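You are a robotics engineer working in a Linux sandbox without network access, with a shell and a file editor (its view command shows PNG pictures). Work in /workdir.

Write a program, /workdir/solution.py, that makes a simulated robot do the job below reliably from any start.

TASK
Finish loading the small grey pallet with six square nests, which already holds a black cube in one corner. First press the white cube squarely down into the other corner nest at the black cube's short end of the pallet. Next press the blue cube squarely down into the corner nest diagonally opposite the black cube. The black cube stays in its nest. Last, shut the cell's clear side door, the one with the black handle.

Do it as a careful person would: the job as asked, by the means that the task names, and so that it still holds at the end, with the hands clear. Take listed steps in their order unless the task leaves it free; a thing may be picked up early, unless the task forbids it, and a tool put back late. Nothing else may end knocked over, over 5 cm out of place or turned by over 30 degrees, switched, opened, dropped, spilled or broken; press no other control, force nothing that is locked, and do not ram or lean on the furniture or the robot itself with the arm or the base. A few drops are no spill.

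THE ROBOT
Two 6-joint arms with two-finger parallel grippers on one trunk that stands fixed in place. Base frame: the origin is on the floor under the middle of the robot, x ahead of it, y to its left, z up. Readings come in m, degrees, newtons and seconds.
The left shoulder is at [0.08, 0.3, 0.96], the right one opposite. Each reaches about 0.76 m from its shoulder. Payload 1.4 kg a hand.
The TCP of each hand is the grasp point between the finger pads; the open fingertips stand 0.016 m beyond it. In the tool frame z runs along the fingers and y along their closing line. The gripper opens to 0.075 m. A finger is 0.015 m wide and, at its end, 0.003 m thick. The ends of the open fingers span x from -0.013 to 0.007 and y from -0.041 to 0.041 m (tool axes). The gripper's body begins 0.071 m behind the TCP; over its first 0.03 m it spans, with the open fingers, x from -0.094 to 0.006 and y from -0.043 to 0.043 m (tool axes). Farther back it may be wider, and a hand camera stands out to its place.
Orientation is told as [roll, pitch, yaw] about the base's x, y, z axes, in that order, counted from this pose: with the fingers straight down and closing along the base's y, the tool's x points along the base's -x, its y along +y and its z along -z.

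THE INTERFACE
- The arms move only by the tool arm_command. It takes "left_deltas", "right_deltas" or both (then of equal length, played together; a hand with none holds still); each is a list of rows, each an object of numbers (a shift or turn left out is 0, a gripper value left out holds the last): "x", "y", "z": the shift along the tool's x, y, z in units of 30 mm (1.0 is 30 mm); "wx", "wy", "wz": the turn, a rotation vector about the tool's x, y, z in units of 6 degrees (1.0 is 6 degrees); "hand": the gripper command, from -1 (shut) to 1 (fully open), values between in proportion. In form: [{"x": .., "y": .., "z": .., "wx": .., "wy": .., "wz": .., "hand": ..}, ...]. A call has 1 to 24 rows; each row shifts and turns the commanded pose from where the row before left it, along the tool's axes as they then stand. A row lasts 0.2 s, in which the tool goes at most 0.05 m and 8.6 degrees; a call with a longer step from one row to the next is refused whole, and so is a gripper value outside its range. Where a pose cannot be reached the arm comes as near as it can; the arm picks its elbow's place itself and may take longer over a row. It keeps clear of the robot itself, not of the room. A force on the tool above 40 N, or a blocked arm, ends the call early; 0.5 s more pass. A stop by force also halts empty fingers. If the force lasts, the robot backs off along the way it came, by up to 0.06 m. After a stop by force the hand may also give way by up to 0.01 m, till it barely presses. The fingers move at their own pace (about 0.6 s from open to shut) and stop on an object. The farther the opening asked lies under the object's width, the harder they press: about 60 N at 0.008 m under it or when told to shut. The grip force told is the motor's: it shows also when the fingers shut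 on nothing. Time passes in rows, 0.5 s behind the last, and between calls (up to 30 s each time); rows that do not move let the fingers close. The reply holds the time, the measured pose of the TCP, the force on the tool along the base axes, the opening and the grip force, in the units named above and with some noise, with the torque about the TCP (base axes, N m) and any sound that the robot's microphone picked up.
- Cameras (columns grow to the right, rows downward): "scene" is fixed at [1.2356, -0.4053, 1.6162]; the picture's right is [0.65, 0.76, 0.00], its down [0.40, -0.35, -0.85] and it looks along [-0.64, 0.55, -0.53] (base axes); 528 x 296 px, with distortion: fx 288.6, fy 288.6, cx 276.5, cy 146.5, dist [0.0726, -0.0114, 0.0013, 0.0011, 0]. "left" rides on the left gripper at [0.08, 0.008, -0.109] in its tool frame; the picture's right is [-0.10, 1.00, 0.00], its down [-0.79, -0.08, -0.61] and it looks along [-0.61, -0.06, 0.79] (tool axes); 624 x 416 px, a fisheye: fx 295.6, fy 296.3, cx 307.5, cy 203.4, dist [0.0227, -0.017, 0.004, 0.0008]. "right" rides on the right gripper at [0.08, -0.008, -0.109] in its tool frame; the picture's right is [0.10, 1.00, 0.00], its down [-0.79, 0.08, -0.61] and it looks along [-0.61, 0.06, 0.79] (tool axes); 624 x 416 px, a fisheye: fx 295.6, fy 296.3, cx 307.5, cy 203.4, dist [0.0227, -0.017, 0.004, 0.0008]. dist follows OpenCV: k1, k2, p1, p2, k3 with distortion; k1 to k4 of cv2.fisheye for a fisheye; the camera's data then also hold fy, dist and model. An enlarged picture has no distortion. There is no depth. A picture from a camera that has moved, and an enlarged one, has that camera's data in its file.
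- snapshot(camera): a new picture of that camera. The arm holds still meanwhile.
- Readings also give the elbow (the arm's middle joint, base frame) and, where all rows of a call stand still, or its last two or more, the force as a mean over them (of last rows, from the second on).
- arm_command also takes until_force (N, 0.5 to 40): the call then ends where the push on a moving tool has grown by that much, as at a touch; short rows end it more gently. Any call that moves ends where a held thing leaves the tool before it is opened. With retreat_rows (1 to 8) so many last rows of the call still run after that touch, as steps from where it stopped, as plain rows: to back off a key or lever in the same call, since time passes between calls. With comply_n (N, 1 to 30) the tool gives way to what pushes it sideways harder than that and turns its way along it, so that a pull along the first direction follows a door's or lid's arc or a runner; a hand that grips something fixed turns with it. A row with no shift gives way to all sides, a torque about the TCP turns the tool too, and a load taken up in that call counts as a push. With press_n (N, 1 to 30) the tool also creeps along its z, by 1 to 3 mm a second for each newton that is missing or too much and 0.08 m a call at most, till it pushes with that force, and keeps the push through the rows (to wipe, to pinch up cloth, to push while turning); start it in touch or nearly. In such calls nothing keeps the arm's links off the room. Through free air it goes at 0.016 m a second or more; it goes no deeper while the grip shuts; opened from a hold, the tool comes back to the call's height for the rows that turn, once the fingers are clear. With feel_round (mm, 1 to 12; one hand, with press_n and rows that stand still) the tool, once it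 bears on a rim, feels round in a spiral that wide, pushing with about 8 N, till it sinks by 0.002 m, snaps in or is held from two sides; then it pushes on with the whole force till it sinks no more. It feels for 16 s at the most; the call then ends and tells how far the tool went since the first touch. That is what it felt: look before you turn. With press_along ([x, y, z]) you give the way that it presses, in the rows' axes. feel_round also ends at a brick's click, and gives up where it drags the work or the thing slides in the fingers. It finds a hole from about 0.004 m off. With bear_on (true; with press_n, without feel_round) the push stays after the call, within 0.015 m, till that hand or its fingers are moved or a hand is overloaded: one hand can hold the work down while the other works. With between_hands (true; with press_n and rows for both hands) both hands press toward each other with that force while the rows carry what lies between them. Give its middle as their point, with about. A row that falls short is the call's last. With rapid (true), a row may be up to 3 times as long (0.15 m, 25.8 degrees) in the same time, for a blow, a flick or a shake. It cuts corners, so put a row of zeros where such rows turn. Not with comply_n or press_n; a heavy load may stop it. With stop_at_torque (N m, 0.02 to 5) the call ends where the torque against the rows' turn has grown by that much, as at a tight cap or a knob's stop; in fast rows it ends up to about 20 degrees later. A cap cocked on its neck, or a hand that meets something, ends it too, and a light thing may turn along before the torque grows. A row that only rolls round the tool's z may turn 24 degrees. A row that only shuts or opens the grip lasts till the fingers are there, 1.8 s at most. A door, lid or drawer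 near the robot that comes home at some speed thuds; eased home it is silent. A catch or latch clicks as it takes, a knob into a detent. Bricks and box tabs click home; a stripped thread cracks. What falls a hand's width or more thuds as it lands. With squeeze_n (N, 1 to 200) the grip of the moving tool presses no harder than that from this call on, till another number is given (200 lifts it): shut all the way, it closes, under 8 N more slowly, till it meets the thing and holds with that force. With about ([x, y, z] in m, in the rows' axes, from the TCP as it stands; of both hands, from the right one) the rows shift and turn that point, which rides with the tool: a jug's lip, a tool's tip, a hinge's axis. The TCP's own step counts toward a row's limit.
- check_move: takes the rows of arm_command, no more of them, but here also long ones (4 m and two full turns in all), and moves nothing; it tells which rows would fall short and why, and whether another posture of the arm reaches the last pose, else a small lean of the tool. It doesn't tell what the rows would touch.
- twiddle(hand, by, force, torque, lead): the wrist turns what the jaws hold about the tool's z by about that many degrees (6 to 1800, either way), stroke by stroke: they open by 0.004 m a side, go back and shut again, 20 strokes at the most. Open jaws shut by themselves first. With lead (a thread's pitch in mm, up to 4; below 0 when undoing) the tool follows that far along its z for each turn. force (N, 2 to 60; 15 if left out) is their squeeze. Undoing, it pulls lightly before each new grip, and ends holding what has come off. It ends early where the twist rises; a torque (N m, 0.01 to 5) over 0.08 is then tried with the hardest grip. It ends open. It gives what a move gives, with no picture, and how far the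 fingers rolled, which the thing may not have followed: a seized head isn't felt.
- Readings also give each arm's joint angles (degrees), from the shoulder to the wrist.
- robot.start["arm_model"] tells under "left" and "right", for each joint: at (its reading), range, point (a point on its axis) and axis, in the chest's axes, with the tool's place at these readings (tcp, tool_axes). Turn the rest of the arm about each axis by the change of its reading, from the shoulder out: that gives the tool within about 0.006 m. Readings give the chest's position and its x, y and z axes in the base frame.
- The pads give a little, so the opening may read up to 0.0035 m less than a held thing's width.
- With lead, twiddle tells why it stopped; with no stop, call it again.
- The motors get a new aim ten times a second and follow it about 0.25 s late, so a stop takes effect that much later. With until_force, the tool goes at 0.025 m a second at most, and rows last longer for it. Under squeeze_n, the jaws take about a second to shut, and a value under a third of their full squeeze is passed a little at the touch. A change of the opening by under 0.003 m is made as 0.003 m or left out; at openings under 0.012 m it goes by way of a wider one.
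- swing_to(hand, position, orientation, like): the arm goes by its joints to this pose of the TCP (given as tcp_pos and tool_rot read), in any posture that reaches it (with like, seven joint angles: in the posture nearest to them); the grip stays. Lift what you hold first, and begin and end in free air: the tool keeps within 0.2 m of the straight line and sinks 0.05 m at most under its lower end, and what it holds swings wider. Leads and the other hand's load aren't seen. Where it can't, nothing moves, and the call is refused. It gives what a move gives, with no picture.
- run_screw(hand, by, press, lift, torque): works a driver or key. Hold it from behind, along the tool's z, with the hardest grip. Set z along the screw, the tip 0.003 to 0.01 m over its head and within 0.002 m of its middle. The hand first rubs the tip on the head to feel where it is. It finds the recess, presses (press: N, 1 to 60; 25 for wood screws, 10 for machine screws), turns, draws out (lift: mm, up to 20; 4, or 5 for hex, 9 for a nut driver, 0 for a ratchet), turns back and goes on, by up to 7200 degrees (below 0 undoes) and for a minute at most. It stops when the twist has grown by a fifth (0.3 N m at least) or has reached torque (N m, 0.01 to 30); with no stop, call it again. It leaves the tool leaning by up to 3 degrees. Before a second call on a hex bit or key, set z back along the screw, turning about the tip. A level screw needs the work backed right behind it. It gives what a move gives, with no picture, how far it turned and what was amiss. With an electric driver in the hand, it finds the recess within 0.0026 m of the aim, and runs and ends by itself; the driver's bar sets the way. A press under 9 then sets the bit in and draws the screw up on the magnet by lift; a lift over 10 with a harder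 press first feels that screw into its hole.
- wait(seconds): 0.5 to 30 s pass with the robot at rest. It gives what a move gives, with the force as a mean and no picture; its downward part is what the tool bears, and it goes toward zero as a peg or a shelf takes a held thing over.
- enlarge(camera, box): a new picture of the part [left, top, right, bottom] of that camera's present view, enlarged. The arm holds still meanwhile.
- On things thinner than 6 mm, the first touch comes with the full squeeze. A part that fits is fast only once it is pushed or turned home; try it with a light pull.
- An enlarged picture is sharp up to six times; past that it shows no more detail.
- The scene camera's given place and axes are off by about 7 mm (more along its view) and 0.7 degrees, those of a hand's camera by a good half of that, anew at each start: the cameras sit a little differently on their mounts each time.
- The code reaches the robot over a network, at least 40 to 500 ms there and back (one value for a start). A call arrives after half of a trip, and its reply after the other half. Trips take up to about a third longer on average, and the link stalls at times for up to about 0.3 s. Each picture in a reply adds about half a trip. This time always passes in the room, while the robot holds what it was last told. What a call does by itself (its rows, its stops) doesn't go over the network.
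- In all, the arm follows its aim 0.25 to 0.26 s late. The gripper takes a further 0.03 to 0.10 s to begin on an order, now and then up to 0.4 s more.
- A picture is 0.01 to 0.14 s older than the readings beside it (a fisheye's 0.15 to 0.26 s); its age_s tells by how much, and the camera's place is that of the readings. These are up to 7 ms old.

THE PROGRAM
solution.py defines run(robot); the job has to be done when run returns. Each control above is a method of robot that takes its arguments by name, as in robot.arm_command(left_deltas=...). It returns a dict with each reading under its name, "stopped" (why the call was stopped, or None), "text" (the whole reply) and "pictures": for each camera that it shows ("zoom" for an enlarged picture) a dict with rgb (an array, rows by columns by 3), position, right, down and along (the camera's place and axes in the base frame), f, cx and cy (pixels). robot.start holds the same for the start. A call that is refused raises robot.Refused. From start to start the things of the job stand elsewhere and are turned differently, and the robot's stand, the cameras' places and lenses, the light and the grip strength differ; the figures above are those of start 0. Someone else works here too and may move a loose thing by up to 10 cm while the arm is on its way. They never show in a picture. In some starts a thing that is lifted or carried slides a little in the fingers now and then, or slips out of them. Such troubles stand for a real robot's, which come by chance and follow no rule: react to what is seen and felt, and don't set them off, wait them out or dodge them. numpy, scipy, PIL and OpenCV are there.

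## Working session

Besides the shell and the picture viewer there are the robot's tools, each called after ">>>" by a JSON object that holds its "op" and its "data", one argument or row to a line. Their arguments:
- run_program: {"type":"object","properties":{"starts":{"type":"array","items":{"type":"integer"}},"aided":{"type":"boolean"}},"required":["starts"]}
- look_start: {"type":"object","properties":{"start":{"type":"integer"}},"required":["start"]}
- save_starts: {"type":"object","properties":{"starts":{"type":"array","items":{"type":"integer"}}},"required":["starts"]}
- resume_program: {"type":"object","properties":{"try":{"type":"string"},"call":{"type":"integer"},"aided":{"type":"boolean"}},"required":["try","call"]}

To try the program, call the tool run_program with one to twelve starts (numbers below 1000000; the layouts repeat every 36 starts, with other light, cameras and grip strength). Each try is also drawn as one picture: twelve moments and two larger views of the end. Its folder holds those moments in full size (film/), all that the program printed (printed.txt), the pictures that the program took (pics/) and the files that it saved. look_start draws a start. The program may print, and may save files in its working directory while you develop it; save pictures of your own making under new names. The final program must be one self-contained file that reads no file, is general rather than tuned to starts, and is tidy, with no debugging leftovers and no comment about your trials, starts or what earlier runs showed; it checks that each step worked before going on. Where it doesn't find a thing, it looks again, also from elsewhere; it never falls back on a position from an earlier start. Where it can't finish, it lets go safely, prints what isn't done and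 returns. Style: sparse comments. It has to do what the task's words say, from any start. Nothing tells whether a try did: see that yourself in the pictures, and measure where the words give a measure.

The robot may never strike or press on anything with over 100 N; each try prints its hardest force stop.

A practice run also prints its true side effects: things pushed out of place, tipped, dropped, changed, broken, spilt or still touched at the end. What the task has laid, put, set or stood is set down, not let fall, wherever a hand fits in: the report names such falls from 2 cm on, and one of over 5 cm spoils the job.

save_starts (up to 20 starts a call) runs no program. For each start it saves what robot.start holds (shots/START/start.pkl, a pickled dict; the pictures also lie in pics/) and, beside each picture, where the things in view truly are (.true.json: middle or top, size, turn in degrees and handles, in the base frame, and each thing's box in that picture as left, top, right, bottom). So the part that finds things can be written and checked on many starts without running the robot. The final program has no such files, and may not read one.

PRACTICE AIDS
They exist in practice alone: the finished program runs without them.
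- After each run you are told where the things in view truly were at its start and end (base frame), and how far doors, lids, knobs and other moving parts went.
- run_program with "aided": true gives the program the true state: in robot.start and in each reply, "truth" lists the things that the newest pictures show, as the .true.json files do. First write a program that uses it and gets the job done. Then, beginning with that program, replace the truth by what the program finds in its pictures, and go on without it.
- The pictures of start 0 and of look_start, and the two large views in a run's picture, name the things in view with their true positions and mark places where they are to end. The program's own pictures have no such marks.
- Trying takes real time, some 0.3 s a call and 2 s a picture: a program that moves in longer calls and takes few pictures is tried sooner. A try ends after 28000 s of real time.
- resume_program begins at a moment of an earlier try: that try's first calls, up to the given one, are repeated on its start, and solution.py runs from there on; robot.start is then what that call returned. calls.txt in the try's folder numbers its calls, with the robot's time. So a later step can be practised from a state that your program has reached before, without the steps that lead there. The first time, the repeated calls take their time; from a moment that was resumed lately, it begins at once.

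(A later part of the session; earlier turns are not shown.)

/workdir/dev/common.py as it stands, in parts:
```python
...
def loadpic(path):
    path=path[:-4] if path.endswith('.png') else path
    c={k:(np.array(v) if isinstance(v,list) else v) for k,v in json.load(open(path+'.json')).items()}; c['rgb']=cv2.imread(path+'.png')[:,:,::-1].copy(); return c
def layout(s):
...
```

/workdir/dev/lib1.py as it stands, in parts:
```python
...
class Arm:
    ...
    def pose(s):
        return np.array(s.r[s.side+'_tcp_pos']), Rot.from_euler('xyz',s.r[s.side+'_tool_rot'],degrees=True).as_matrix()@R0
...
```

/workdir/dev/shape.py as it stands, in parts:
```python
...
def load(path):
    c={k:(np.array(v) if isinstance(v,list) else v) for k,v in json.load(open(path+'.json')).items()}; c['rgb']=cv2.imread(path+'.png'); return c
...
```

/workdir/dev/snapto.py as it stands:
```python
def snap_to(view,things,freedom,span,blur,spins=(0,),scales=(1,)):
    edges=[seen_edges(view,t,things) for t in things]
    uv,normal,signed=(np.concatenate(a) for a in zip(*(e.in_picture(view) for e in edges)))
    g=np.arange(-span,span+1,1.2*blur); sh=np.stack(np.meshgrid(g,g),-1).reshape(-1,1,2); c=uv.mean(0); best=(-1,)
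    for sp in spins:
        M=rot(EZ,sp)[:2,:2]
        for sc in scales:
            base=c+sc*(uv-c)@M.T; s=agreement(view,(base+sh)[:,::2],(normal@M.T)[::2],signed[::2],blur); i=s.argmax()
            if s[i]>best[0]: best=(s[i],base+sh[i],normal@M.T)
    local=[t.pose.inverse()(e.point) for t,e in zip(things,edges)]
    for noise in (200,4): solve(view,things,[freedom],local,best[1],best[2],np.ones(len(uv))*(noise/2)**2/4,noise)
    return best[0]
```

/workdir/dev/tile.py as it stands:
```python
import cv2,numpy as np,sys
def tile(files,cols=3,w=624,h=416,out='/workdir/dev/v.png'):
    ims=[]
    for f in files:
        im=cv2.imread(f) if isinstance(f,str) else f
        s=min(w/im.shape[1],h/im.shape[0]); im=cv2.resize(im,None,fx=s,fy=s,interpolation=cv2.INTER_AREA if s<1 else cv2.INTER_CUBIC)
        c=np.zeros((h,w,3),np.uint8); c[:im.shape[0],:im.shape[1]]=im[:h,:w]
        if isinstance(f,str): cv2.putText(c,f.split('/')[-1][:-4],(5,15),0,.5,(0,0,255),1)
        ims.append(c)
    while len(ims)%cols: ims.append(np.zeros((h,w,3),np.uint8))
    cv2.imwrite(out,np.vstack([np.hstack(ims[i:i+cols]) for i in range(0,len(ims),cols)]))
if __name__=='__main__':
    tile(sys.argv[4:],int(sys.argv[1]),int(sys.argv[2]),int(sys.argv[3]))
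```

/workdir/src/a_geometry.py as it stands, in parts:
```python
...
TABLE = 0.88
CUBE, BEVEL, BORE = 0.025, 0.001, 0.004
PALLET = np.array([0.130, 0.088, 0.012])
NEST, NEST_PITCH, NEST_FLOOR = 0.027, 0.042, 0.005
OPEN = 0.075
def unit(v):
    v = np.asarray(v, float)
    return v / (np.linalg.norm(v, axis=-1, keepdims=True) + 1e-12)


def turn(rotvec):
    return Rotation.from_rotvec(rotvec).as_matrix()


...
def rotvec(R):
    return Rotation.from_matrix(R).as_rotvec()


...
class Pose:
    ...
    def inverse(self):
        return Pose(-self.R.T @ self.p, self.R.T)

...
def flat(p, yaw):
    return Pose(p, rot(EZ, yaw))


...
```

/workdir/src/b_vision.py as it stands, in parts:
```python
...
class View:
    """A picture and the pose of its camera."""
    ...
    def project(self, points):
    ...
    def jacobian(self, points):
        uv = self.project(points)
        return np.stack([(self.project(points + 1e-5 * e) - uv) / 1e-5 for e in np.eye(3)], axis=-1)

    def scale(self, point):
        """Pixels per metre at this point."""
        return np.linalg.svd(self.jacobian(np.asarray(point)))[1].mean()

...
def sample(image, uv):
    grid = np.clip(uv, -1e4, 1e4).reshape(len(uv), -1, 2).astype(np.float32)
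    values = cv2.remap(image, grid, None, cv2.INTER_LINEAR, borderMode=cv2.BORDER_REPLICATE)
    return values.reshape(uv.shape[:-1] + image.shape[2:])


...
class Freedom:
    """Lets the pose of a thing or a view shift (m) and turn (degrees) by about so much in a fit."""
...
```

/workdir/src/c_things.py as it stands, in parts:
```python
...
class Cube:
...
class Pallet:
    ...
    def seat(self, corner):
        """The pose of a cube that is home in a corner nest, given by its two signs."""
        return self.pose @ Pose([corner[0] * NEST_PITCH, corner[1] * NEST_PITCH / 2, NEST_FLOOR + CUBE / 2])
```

View /workdir/dev/v.png

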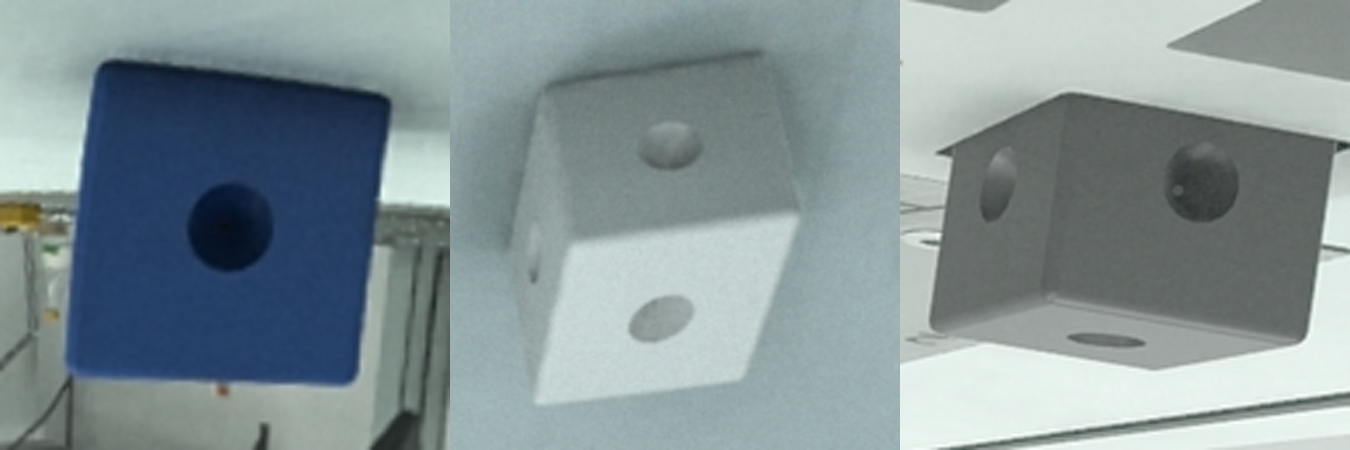

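```bash
cd /workdir; sed -i 's/NEST, NEST_PITCH, NEST_FLOOR = 0.027,/NEST, NEST_PITCH, NEST_FLOOR = 0.0274,/; s/CUBE, BEVEL, BORE = 0.025, 0.001, 0.004/CUBE, BEVEL, BORE = 0.025, 0.001, 0.0035/' src/a_geometry.py
cat >> dev/snapto.py <<'E'
def locked(s,f,hand=True):
    L=layout(s); v=View(loadpic(f)); P=Pallet(L['pal']); K=Cube('black',P.seat((-1,1))); tcp=v.pose([0,-.002,.135]) if hand else v.pose.p
    F=Freedom(v,.008,4 if hand else 1,tcp); sc=v.scale(P.pose.p); a=snap_to(v,[P,K],F,.035*sc,max(1,round(.0015*sc)),(-5,-2.5,0,2.5,5)); fit(v,[P,K],[F],.004*sc); return v,P,K,L
def pics(run): return [f for f in sorted(glob.glob(f'/workdir/runs/{run}/pics/*.png')) if '000_' not in f]
def relock(f,v0):
    v=View(loadpic(f)); v.pose=v0.pose; return v
def ray(v,u):
    d=np.array([0,0,1.]); 
    for _ in range(30):
        X=v.pose(d); J=v.jacobian(X)@v.pose.R; d=unit(d+np.clip(np.linalg.pinv(J)@(np.array(u)-v.project(X)),-.3,.3))
    return v.pose.R@d
def onplane(v,u,frame,axis,val):
    inv=frame.inverse(); e=inv(v.pose.p); d=inv.R@ray(v,u); return e+d*(val-e[axis])/d[axis]
def ortho(v,frame,axes,val,r0,r1,res):
    a=np.arange(*r0,res); b=np.arange(*r1,res)[::-1]; X=np.full((len(b),len(a),3),val,float); X[...,axes[0]]=a[None]; X[...,axes[1]]=b[:,None]
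    im=np.clip(sample(v.rgb,v.project(frame(X)))[:,:,::-1]*200/v.level,0,255).astype(np.uint8).copy()
    st=.02 if r0[1]-r0[0]<.3 else .05
    for x in np.arange(np.ceil(r0[0]/st)*st,r0[1],st):
        i=int(round((x-r0[0])/res)); im[::6,min(i,len(a)-1)]=(0,0,255); cv2.putText(im,'%d'%round(x*1e3),(i+2,12),0,.38,(0,0,200),1)
    for y in np.arange(np.ceil(r1[0]/st)*st,r1[1],st):
        i=len(b)-1-int(round((y-r1[0])/res)); im[max(i,0),::6]=(0,0,255); cv2.putText(im,'%d'%round(y*1e3),(2,i-2),0,.38,(0,0,200),1)
    return im
E
cat > dev/t3.py <<'E'
exec(open('/workdir/dev/common.py').read()); exec(open('/workdir/dev/snapto.py').read())
ims=[]
v,P,K,L=locked(28,pics('008_start28')[1]); z=relock(pics('008_start28')[3],v); C=L['cell']
ims.append(ortho(z,C,(0,1),0,(-.06,.1),(-.84,-.68),.00027))
v0,_,_,L0=locked(0,pics('008_start0')[0],False); ims.append(ortho(v0,L0['cell'],(0,1),0,(-.08,.4),(-1.08,-.6),.0008))
v,P,K,L=locked(16,pics('008_start16')[4]); D=L['cell']@flat([0,0,0],-12); z=relock(pics('008_start16')[5],v)
ims.append(ortho(z,D,(1,2),-.01,(-.82,-.56),(.18,.44),.00044))
v1=View(loadpic('runs/004_start0/pics/002_zoom')); v1.pose=v0.pose; ims.append(cv2.imread(pics('008_start16')[5])[::-1,::-1]); ims.append(cv2.imread(pics('008_start2')[5])[::-1,::-1]); ims.append(cv2.imread(pics('008_start2')[4])[::-1,::-1])
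tile(ims,3,600,600)
E
python3 dev/t3.py
```

```text
(no output)
```

View /workdir/dev/v.png

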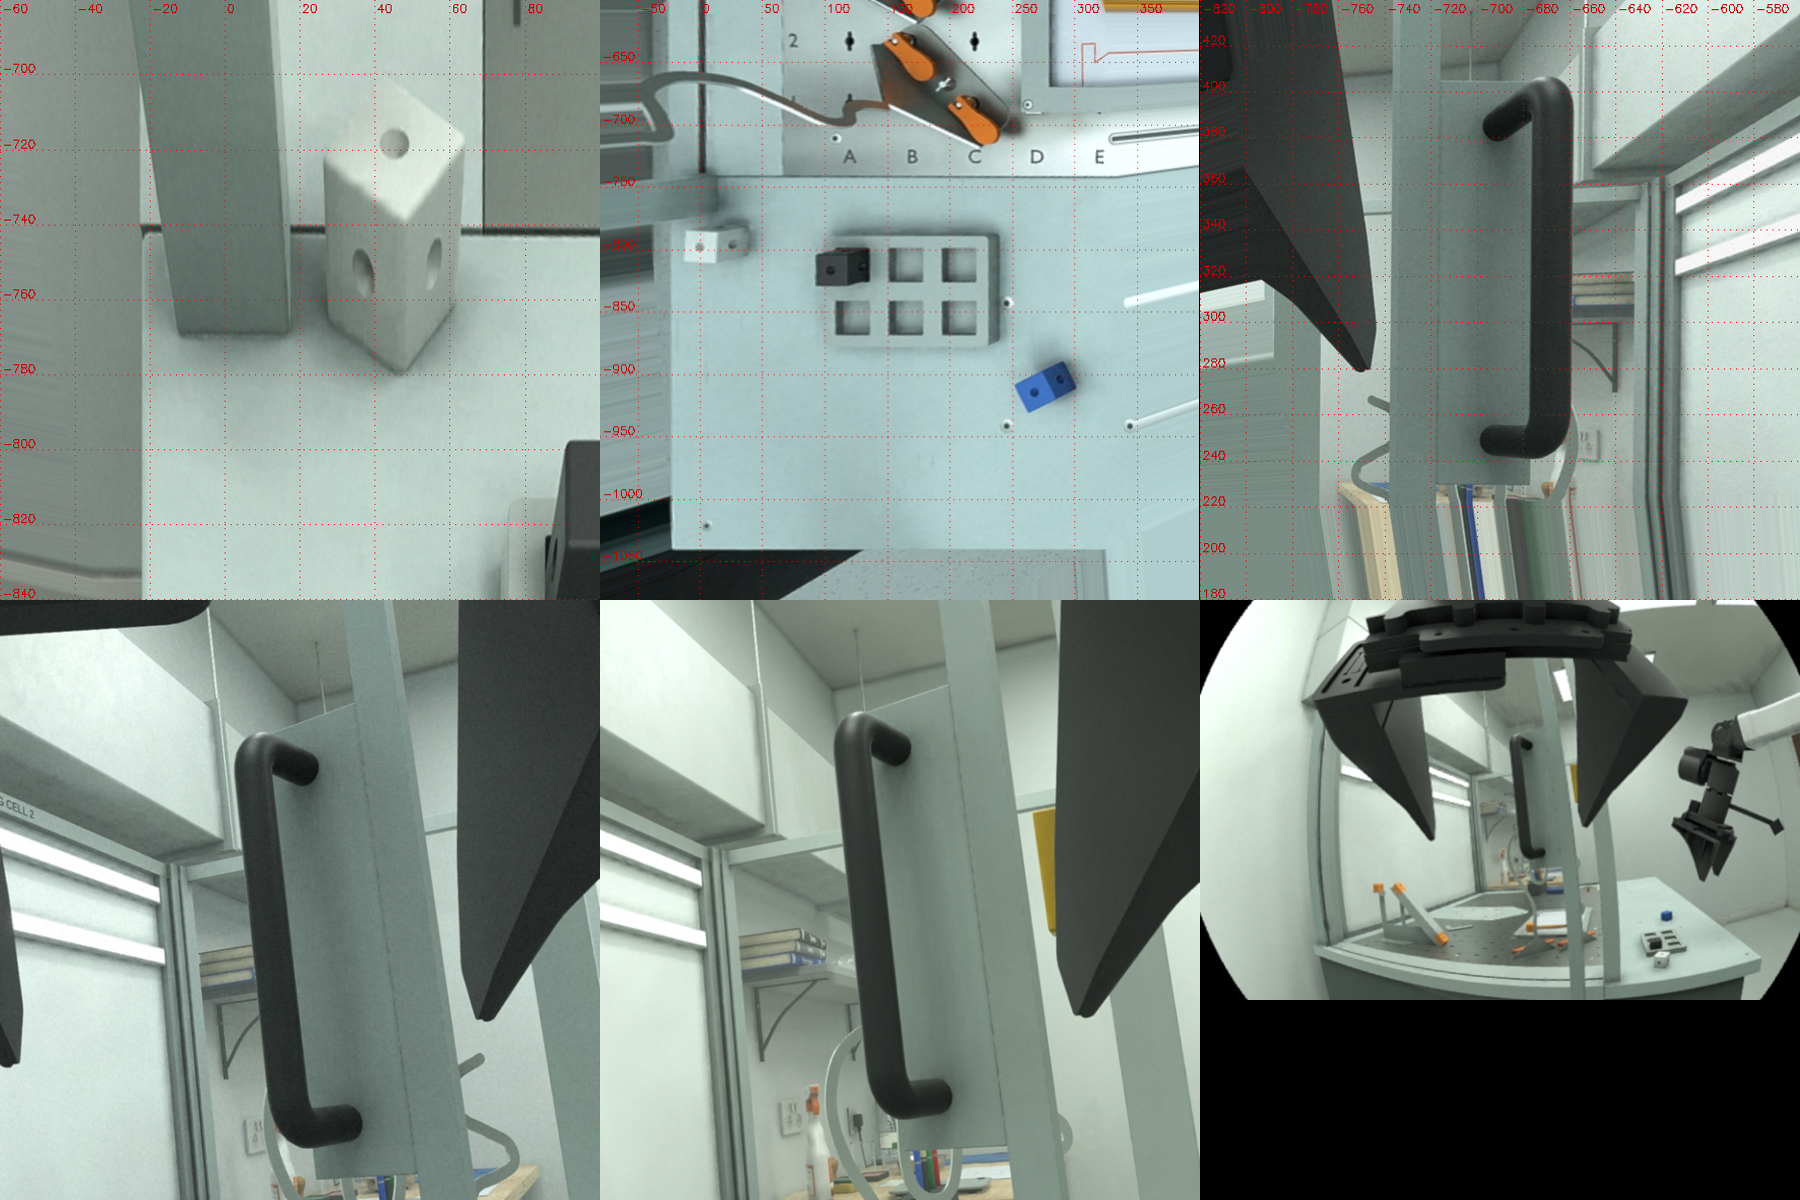

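```bash
cd /workdir; cat > dev/t4.py <<'E'
exec(open('/workdir/dev/common.py').read()); exec(open('/workdir/dev/snapto.py').read())
def toolpose(r,h): return Pose(r[h+'_tcp_pos'],Rotation.from_euler('xyz',r[h+'_tool_rot'],degrees=True).as_matrix()@np.diag([-1.,1,-1]))
if __name__=='__main__':
  HE={}
  for h in ('right','left'):
    ps=[];rs=[];fs=[]
    for s in range(36):
        d=pickle.load(open(f'shots/{s}/start.pkl','rb')); v=View(d['pictures'][h]); he=toolpose(d,h).inverse()@v.pose; ps.append(he.p); rs.append(rotvec(he.R)); fs.append([v.data['f'],v.data['cx'],v.data['cy'],v.level,v.faint*1e3])
    print(h,np.mean(ps,0),np.std(ps,0),np.mean(rs,0),np.degrees(np.std(rs,0)),np.min(fs,0),np.max(fs,0)); HE[h]=Pose(np.mean(ps,0),turn(np.mean(rs,0)))
  ims=[]
  for s in (0,25,28):
    v=View(loadpic(pics(f'008_start{s}')[1])); v.pose=HE['right']; v.rgb=255*(v.rgb/255)**.6; v.level=220
    ims.append(ortho(v,Pose(),(1,2),.0065,(-.08,.08),(-.08,.03),.00027))
  for s in (0,25,28):
    v=View(loadpic(pics(f'008_start{s}')[1])); v.pose=HE['right']; v.rgb=255*(v.rgb/255)**.6; v.level=220
    ims.append(ortho(v,Pose(),(0,2),.0375,(-.12,.04),(-.08,.03),.00027))
  tile(ims,3,600,410)
E
python3 dev/t4.py
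```

```text
right [ 0.0801 -0.0078 -0.1089] [0.0002 0.0002 0.0002] [-0.5336 -0.4837  1.4154] [0.0653 0.0638 0.0591] [295.6    307.5    203.4    138.3333   4.9805] [295.6    307.5    203.4    224.6667   9.8105]
left [ 0.0802  0.0079 -0.1091] [0.0007 0.0005 0.0003] [-0.4964 -0.5474  1.6018] [0.0645 0.0674 0.0549] [295.6    307.5    203.4    125.6667   4.902 ] [295.6    307.5    203.4    185.6667   9.5753]
```

View /workdir/dev/v.png

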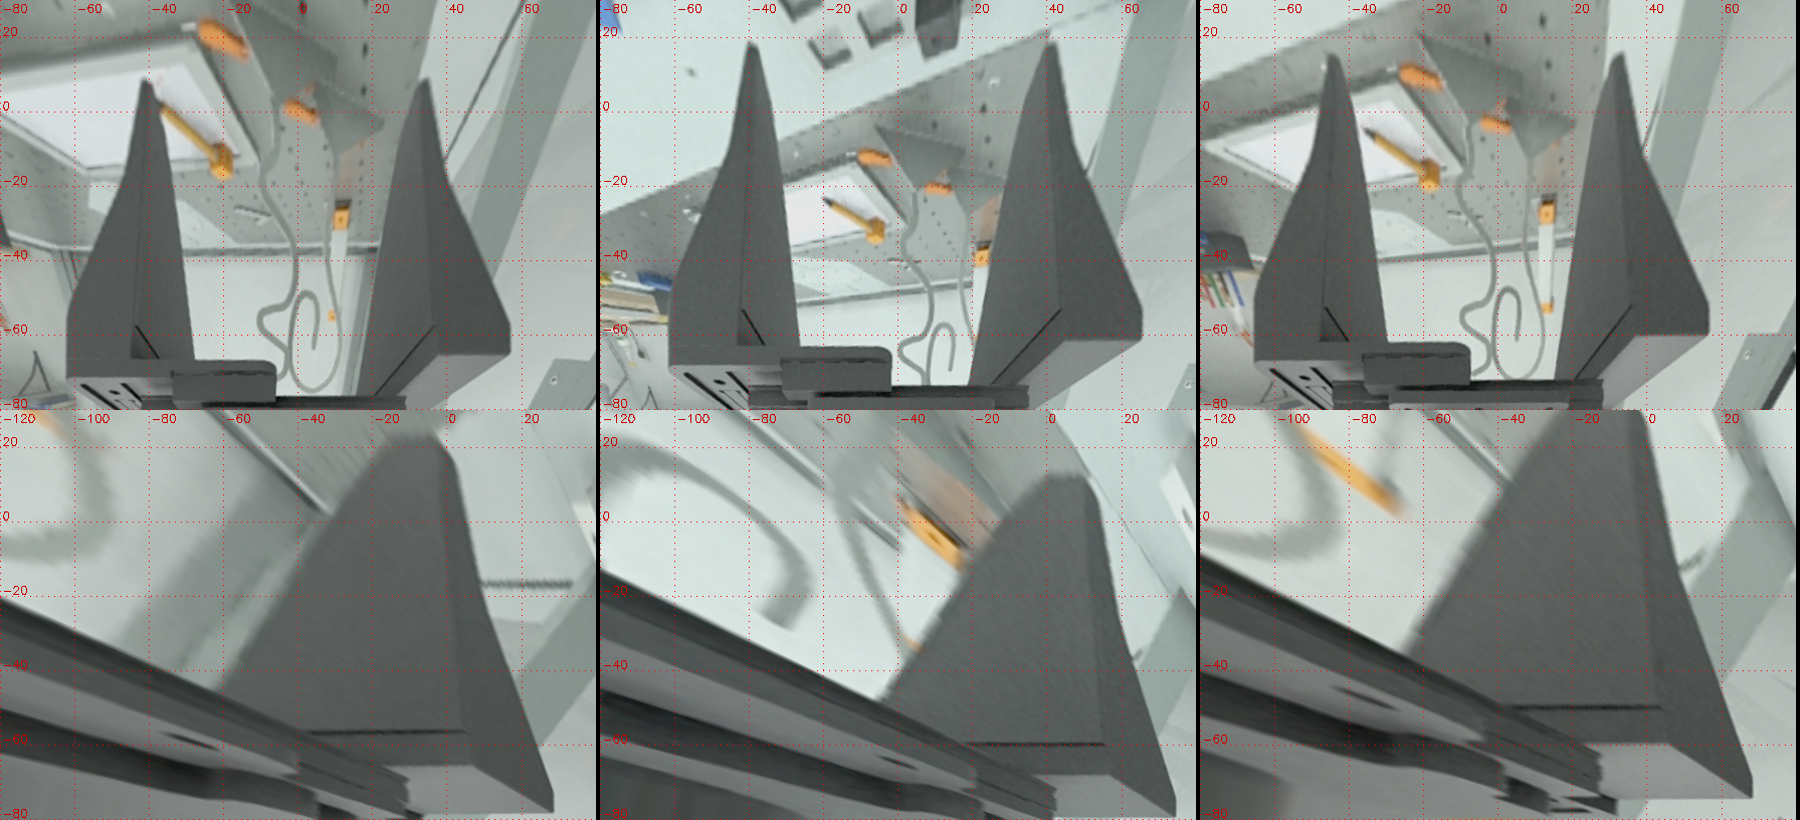

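```bash
cd /workdir; ls; ls src dev; cat src/a_geometry.py src/b_vision.py src/c_things.py
```

```text
dev
pics
runs
shots
solution.py
src
start0
dev:
cam.py
common.py
feas.py
kin.py
lib0.py
lib1.py
m0.png
m1.png
m2.png
mont.py
shape.py
snapto.py
summ.py
summ2.py
t1.py
t2.py
t3.py
t4.py
tile.py
v.png

src:
a_geometry.py
b_vision.py
c_things.py
"""Load the white and the blue cube into the pallet, then shut the guard door.

The things are found by fitting their edges to the pictures. Each picture of the pallet also tells
where the hand truly is, so all fine moves are made relative to what the hand's camera sees.
"""
import itertools

import cv2
import numpy as np
from scipy.ndimage import gaussian_filter1d
from scipy.spatial.transform import Rotation

EX, EY, EZ = np.eye(3)
TABLE = 0.88
CUBE, BEVEL, BORE = 0.025, 0.001, 0.0035
PALLET = np.array([0.130, 0.088, 0.012])
NEST, NEST_PITCH, NEST_FLOOR = 0.0274, 0.042, 0.005
OPEN = 0.075


def unit(v):
    v = np.asarray(v, float)
    return v / (np.linalg.norm(v, axis=-1, keepdims=True) + 1e-12)


def turn(rotvec):
    return Rotation.from_rotvec(rotvec).as_matrix()


def rot(axis, degrees):
    return turn(axis * np.radians(degrees))


def rotvec(R):
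    return Rotation.from_matrix(R).as_rotvec()


def wrap(angle, period=360):
    return (angle + period / 2) % period - period / 2


def heading(v):
    return np.degrees(np.arctan2(v[1], v[0]))


class Pose:
    def __init__(self, p=(0, 0, 0), R=None):
        self.p = np.array(p, float)
        self.R = np.eye(3) if R is None else R

    def __matmul__(self, other):
        return Pose(self(other.p), self.R @ other.R)

    def __call__(self, points):
        return np.asarray(points) @ self.R.T + self.p

    def inverse(self):
        return Pose(-self.R.T @ self.p, self.R.T)

    def shifted(self, by):
        return Pose(self.p + by, self.R)

    def turned(self, R, about):
        return Pose(about + R @ (self.p - about), R @ self.R)

    def apart(self, other):
        """Distance in m and angle in degrees."""
        return np.linalg.norm(self.p - other.p), np.degrees(np.linalg.norm(rotvec(self.R.T @ other.R)))

    @property
    def yaw(self):
        return heading(self.R[:, 0])


def flat(p, yaw):
    return Pose(p, rot(EZ, yaw))


def hand_axes(azimuth, lean, roll=0):
    """Fingers leaning away from the vertical toward the azimuth, closing level."""
    return rot(EZ, azimuth) @ rot(EY, -lean) @ np.diag([-1.0, 1.0, -1.0]) @ rot(EZ, roll)


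class Box:
    def __init__(self, frame, low, high):
        low, high = np.array(low, float), np.array(high, float)
        self.to_local = (frame @ Pose((low + high) / 2)).inverse()
        self.half = (high - low) / 2

    def distance(self, points):
        d = np.abs(self.to_local(points)) - self.half
        return np.linalg.norm(np.maximum(d, 0), axis=-1) + np.minimum(d.max(axis=-1), 0)

    def hides(self, eye, points, grow=0.0):
        start = self.to_local(eye)
        way = self.to_local(points) - start + 1e-12
        a, b = (-self.half - grow - start) / way, (self.half + grow - start) / way
        enter, leave = np.minimum(a, b).max(axis=-1), np.maximum(a, b).min(axis=-1)
        return (enter < leave) & (enter < 1) & (leave > 0)


# ---------------------------------------------------------------- pictures and edge fitting

class View:
    """A picture and the pose of its camera."""

    def __init__(self, picture):
        self.data = picture
        axes = np.array([picture['right'], picture['down'], picture['along']], float).T
        self.pose = Pose(picture['position'], Rotation.from_matrix(axes).as_matrix())
        self.rgb = picture['rgb'].astype(np.float32)
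        self.grey = self.rgb.mean(axis=2)
        self.level = float(np.percentile(self.grey, 80)) + 1
        self.grey /= self.level
        grain = self.grey - cv2.GaussianBlur(self.grey, (0, 0), 1.5)
        self.faint = 0.003 + 0.6 * float(np.median(np.abs(grain)))
        self.hidden = np.zeros(self.grey.shape, np.uint8)
        self.pivot = self.pose.p
        self.fields = {}

    def project(self, points):
        c = self.data
        x, y, z = np.moveaxis((np.asarray(points) - self.pose.p) @ self.pose.R, -1, 0)
        k = c.get('dist')
        if c.get('model') == 'fisheye':
            r = np.hypot(x, y) + 1e-12
            t = np.arctan2(r, z)
            t2 = t * t
            s = t * (1 + t2 * (k[0] + t2 * (k[1] + t2 * (k[2] + t2 * k[3])))) / r
            a, b = x * s, y * s
        else:
            z = np.maximum(z, 1e-4)
            a, b = x / z, y / z
            if k is not None:
                r2 = np.minimum(a * a + b * b, 2.5)
                s = 1 + r2 * (k[0] + r2 * (k[1] + r2 * k[4]))
                a, b = (a * s + 2 * k[2] * a * b + k[3] * (r2 + 2 * a * a),
                        b * s + 2 * k[3] * a * b + k[2] * (r2 + 2 * b * b))
        return np.stack([c['f'] * a + c['cx'], c.get('fy', c['f']) * b + c['cy']], axis=-1)

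    def jacobian(self, points):
        uv = self.project(points)
        return np.stack([(self.project(points + 1e-5 * e) - uv) / 1e-5 for e in np.eye(3)], axis=-1)

    def scale(self, point):
        """Pixels per metre at this point."""
        return np.linalg.svd(self.jacobian(np.asarray(point)))[1].mean()

    def shows(self, uv, border=3):
        h, w = self.grey.shape
        inside = (uv[..., 0] > border) & (uv[..., 0] < w - 1 - border)
        inside &= (uv[..., 1] > border) & (uv[..., 1] < h - 1 - border)
        return inside & (nearest(self.hidden, uv) == 0)

    def field(self, blur):
        if blur not in self.fields:
            self.fields[blur] = edge_field(self.grey, self.faint, blur)
        return self.fields[blur]

    def colour(self, points):
        uv = self.project(points)
        uv = uv[self.shows(uv, 1)]
        return np.median(nearest(self.rgb, uv), axis=0) if len(uv) else None


def nearest(image, uv):
    h, w = image.shape[:2]
    return image[np.clip(uv[..., 1] + 0.5, 0, h - 1).astype(int), np.clip(uv[..., 0] + 0.5, 0, w - 1).astype(int)]


def sample(image, uv):
    grid = np.clip(uv, -1e4, 1e4).reshape(len(uv), -1, 2).astype(np.float32)
    values = cv2.remap(image, grid, None, cv2.INTER_LINEAR, borderMode=cv2.BORDER_REPLICATE)
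    return values.reshape(uv.shape[:-1] + image.shape[2:])


def edge_field(grey, faint, blur):
    """Edge directions, with sign (channels 0, 1) and without (2, 3), all but freed of contrast."""
    smooth = cv2.GaussianBlur(grey, (0, 0), max(0.8, 0.7 * blur))
    gx, gy = cv2.Sobel(smooth, cv2.CV_32F, 1, 0) / 8, cv2.Sobel(smooth, cv2.CV_32F, 0, 1) / 8
    size = np.hypot(gx, gy) + 1e-9
    weight = size ** 2 / (size ** 2 + (2.5 * faint / max(1.0, 0.7 * blur)) ** 2)
    c, s = gx / size, gy / size
    field = np.dstack([c, s, c * c - s * s, 2 * c * s]) * weight[..., None]
    return cv2.GaussianBlur(field.astype(np.float32), (0, 0), 0.7 * blur)


class Edges:
    """Points on edges, their directions and, where it is known, the way to the brighter side."""

    def __init__(self):
        self.point, self.along, self.bright = np.zeros((3, 0, 3))

    def add(self, point, along, bright=(0, 0, 0)):
        self.point = np.vstack([self.point, point])
        self.along = np.vstack([self.along, np.broadcast_to(along, point.shape)])
        self.bright = np.vstack([self.bright, np.broadcast_to(bright, point.shape)])

    def line(self, a, b, count, bright=(0, 0, 0)):
        a, b = np.asarray(a, float), np.asarray(b, float)
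        self.add(a + (np.arange(count)[:, None] + 0.5) / count * (b - a), unit(b - a), bright)

    def placed(self, pose, keep=slice(None)):
        out = Edges()
        out.add(pose(self.point[keep]), self.along[keep] @ pose.R.T, self.bright[keep] @ pose.R.T)
        return out

    def in_picture(self, view):
        """Pixels, normals (toward the brighter side) and whether that side is known."""
        J = view.jacobian(self.point)
        tangent = unit(np.einsum('nij,nj->ni', J, self.along))
        normal = tangent[:, ::-1] * [1, -1]
        side = np.einsum('ni,nij,nj->n', normal, J, self.bright)
        return view.project(self.point), normal * np.where(side < 0, -1, 1)[:, None], side != 0


def seen_edges(view, thing, others=()):
    edges = thing.edges(thing.pose.inverse()(view.pose.p)).placed(thing.pose)
    keep = view.shows(view.project(edges.point))
    for other in others:
        if other is not thing:
            for box in other.screens():
                keep &= ~box.hides(view.pose.p, edges.point, other.halo)
    return edges.placed(Pose(), keep)


def agreement(view, uv, normal, signed, blur):
    """How well edges at uv[..., point, :] match the picture, from -1 to 1."""
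    f = nearest(view.field(blur), uv)
    c, s = normal[..., 0], normal[..., 1]
    match = np.where(signed, f[..., 0] * c + f[..., 1] * s, f[..., 2] * (c * c - s * s) + f[..., 3] * 2 * c * s)
    return (match * view.shows(uv, 1)).mean(axis=-1)


def find_edges(view, uv, normal, signed, reach, length):
    """Offset along each normal of the likeliest edge, and its strength."""
    steps = np.arange(-np.ceil(reach) - 4, np.ceil(reach) + 4.1, 0.5)
    tangent = normal[:, ::-1] * [1, -1]
    grid = (uv[:, None, None] + steps[:, None, None] * normal[:, None, None]
            + np.linspace(-length, length, 7)[:, None] * tangent[:, None, None])
    slope = 2 * gaussian_filter1d(sample(view.grey, grid).mean(axis=2), 2.0, axis=1, order=1)
    slope = np.where(signed[:, None], slope, np.abs(slope))
    peak = (slope >= np.roll(slope, 1, 1)) & (slope > np.roll(slope, -1, 1)) & (np.abs(steps) <= reach)
    peak &= slope > view.faint
    merit = np.where(peak, np.sqrt(np.abs(slope)) * np.exp(-(steps / reach) ** 2), 0)
    rows, i = np.arange(len(uv)), np.clip(merit.argmax(axis=1), 1, len(steps) - 2)
    before, top, after = slope[rows, i - 1], slope[rows, i], slope[rows, i + 1]
    fine = 0.25 * (before - after) / np.minimum(before - 2 * top + after, -1e-9)
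    return steps[i] + np.clip(fine, -0.25, 0.25), np.where(merit.max(axis=1) > 0, top, 0)


class Freedom:
    """Lets the pose of a thing or a view shift (m) and turn (degrees) by about so much in a fit."""

    def __init__(self, owner, shift, spin, about=None, axes=None):
        self.owner, self.start = owner, owner.pose
        self.sigma = np.concatenate([np.broadcast_to(shift, 3), np.radians(np.broadcast_to(spin, 3))])
        self.about = owner.pose.p if about is None else about
        self.axes = np.eye(3) if axes is None else axes
        self.x = np.zeros(6)

    def step(self, dx):
        self.x += dx
        d = self.x * self.sigma
        self.owner.pose = self.start.turned(turn(self.axes @ d[3:]), self.about).shifted(self.axes @ d[:3])

    def effect(self, points, pull):
        centre = self.about + self.axes @ (self.x * self.sigma)[:3]
        return np.hstack([pull @ self.axes, np.cross(points - centre, pull) @ self.axes]) * self.sigma


def solve(view, things, freedoms, local, target, normal, weight, noise):
    """Moves the free poses so that the things' edge points fall on their targets."""
    index = np.concatenate([np.full(len(p), i) for i, p in enumerate(local)])
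    for _ in range(4):
        points = np.vstack([t.pose(p) for t, p in zip(things, local)])
        miss = np.einsum('ni,ni->n', target - view.project(points), normal)
        pull = np.einsum('ni,nij->nj', normal, view.jacobian(points))
        A = np.hstack([f.effect(points, pull) * (-1 if f.owner is view else (index == things.index(f.owner))[:, None])
                       for f in freedoms])
        w = weight / (1 + (miss / noise) ** 2) ** 2 / (2 * noise) ** 2
        x = np.concatenate([f.x for f in freedoms])
        dx = np.linalg.solve(A.T @ (A * w[:, None]) + np.eye(len(x)), A.T @ (w * miss) - x)
        for i, f in enumerate(freedoms):
            f.step(dx[6 * i:6 * i + 6])


def fit(view, things, freedoms, reach, others=()):
    """Fits the free poses to the picture; returns for each thing the share of its edges that were found."""
    others = list(things) + list(others)
    scale = view.scale(things[0].pose.p)
    length, close = np.clip(0.0012 * scale, 1.5, 6), np.clip(0.0003 * scale, 0.8, 2.0)
    reaches = np.geomspace(max(reach, 2 * close), 2 * close, 4)
    for reach in list(reaches) + [None]:
        edges = [seen_edges(view, t, others) for t in things]
        if sum(len(e.point) for e in edges) < 12:
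            return [0.0] * len(things)
        uv, normal, signed = (np.concatenate(a) for a in zip(*(e.in_picture(view) for e in edges)))
        offset, strength = find_edges(view, uv, normal, signed, reach or 2 * close, length)
        if reach:
            local = [t.pose.inverse()(e.point) for t, e in zip(things, edges)]
            solve(view, things, freedoms, local, uv + offset[:, None] * normal, normal,
                  strength / (strength + 3 * view.faint), 0.45 * reach)
    found = np.split((strength > 0) & (np.abs(offset) < close), np.cumsum([len(e.point) for e in edges])[:-1])
    return [f.sum() / max(len(f), t.enough) for f, t in zip(found, things)]


# ---------------------------------------------------------------- the things

class Cube:
    enough, halo = 30, 0.001

    def __init__(self, name, pose=None):
        self.name, self.pose = name, pose

    def boxes(self):
        return [Box(self.pose, [-CUBE / 2] * 3, [CUBE / 2] * 3)]

    screens = boxes

    def edges(self, eye):
        out, dark = Edges(), self.name != 'white'
        faces = [s * e for e in np.eye(3) for s in (1, -1)]
        facing = [unit(eye - n * CUBE / 2) @ n for n in faces]
        for (n, fn), (m, fm) in itertools.combinations(zip(faces, facing), 2):
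            if n @ m != 0 or max(fn, fm) < 0.05:
                continue
            way, middle = np.cross(n, m), (n + m) * (CUBE / 2 - BEVEL)
            if min(fn, fm) > 0.12:
                outward, rise = unit(n + m), (self.pose.R @ (n - m))[2]
                bright = (n - m) * np.sign(rise) * (abs(rise) > 0.6)
                if abs(rise) <= 0.6:
                    continue
            else:
                if min(fn, fm) > 0:
                    continue
                outward = unit(np.cross(way, eye - middle))
                outward *= np.sign(outward @ (n + m))
                bright = outward * dark
            middle = middle + BEVEL * outward
            out.line(middle - 0.0105 * way, middle + 0.0105 * way, 7, bright)
        angle = np.linspace(0, 2 * np.pi, 10, endpoint=False)[:, None]
        for n, fn in zip(faces, facing):
            if fn > 0.3:
                a = np.roll(n, 1)
                radial = np.cos(angle) * a + np.sin(angle) * np.cross(n, a)
                out.add(n * CUBE / 2 + BORE * radial, np.cross(n, radial), radial)
        return out


class Pallet:
    enough, halo = 80, -0.0005
    nests = [np.array([a * NEST_PITCH, b * NEST_PITCH, 0]) for a in (-1, 0, 1) for b in (-0.5, 0.5)]

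    def __init__(self, pose=None):
        self.pose = pose

    def boxes(self):
        return [Box(self.pose, PALLET * [-0.5, -0.5, 0], PALLET * [0.5, 0.5, 1])]

    screens = boxes

    @classmethod
    def rims(cls, count):
        out = Edges()
        for nest, n in itertools.product(cls.nests, (EX, -EX, EY, -EY)):
            middle, way = nest + n * NEST / 2 + PALLET * EZ, np.cross(EZ, n) * 0.011
            out.line(middle - way, middle + way, count, n)
        return out

    def edges(self, eye):
        out = self.rims(5)
        for n in (EX, -EX, EY, -EY):
            way = np.cross(EZ, n) * (PALLET / 2 - 0.006)
            foot, count = n * PALLET / 2, int(np.linalg.norm(way) / 0.0035)
            facing = unit(eye - foot) @ n
            if abs(facing - 0.06) > 0.06:
                out.line(foot + PALLET * EZ - way, foot + PALLET * EZ + way, count, -n * (facing > 0))
            if facing > 0.12:
                out.line(foot - way, foot + way, count // 2, n)
        return out

    def seat(self, corner):
        """The pose of a cube that is home in a corner nest, given by its two signs."""
        return self.pose @ Pose([corner[0] * NEST_PITCH, corner[1] * NEST_PITCH / 2, NEST_FLOOR + CUBE / 2])
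```

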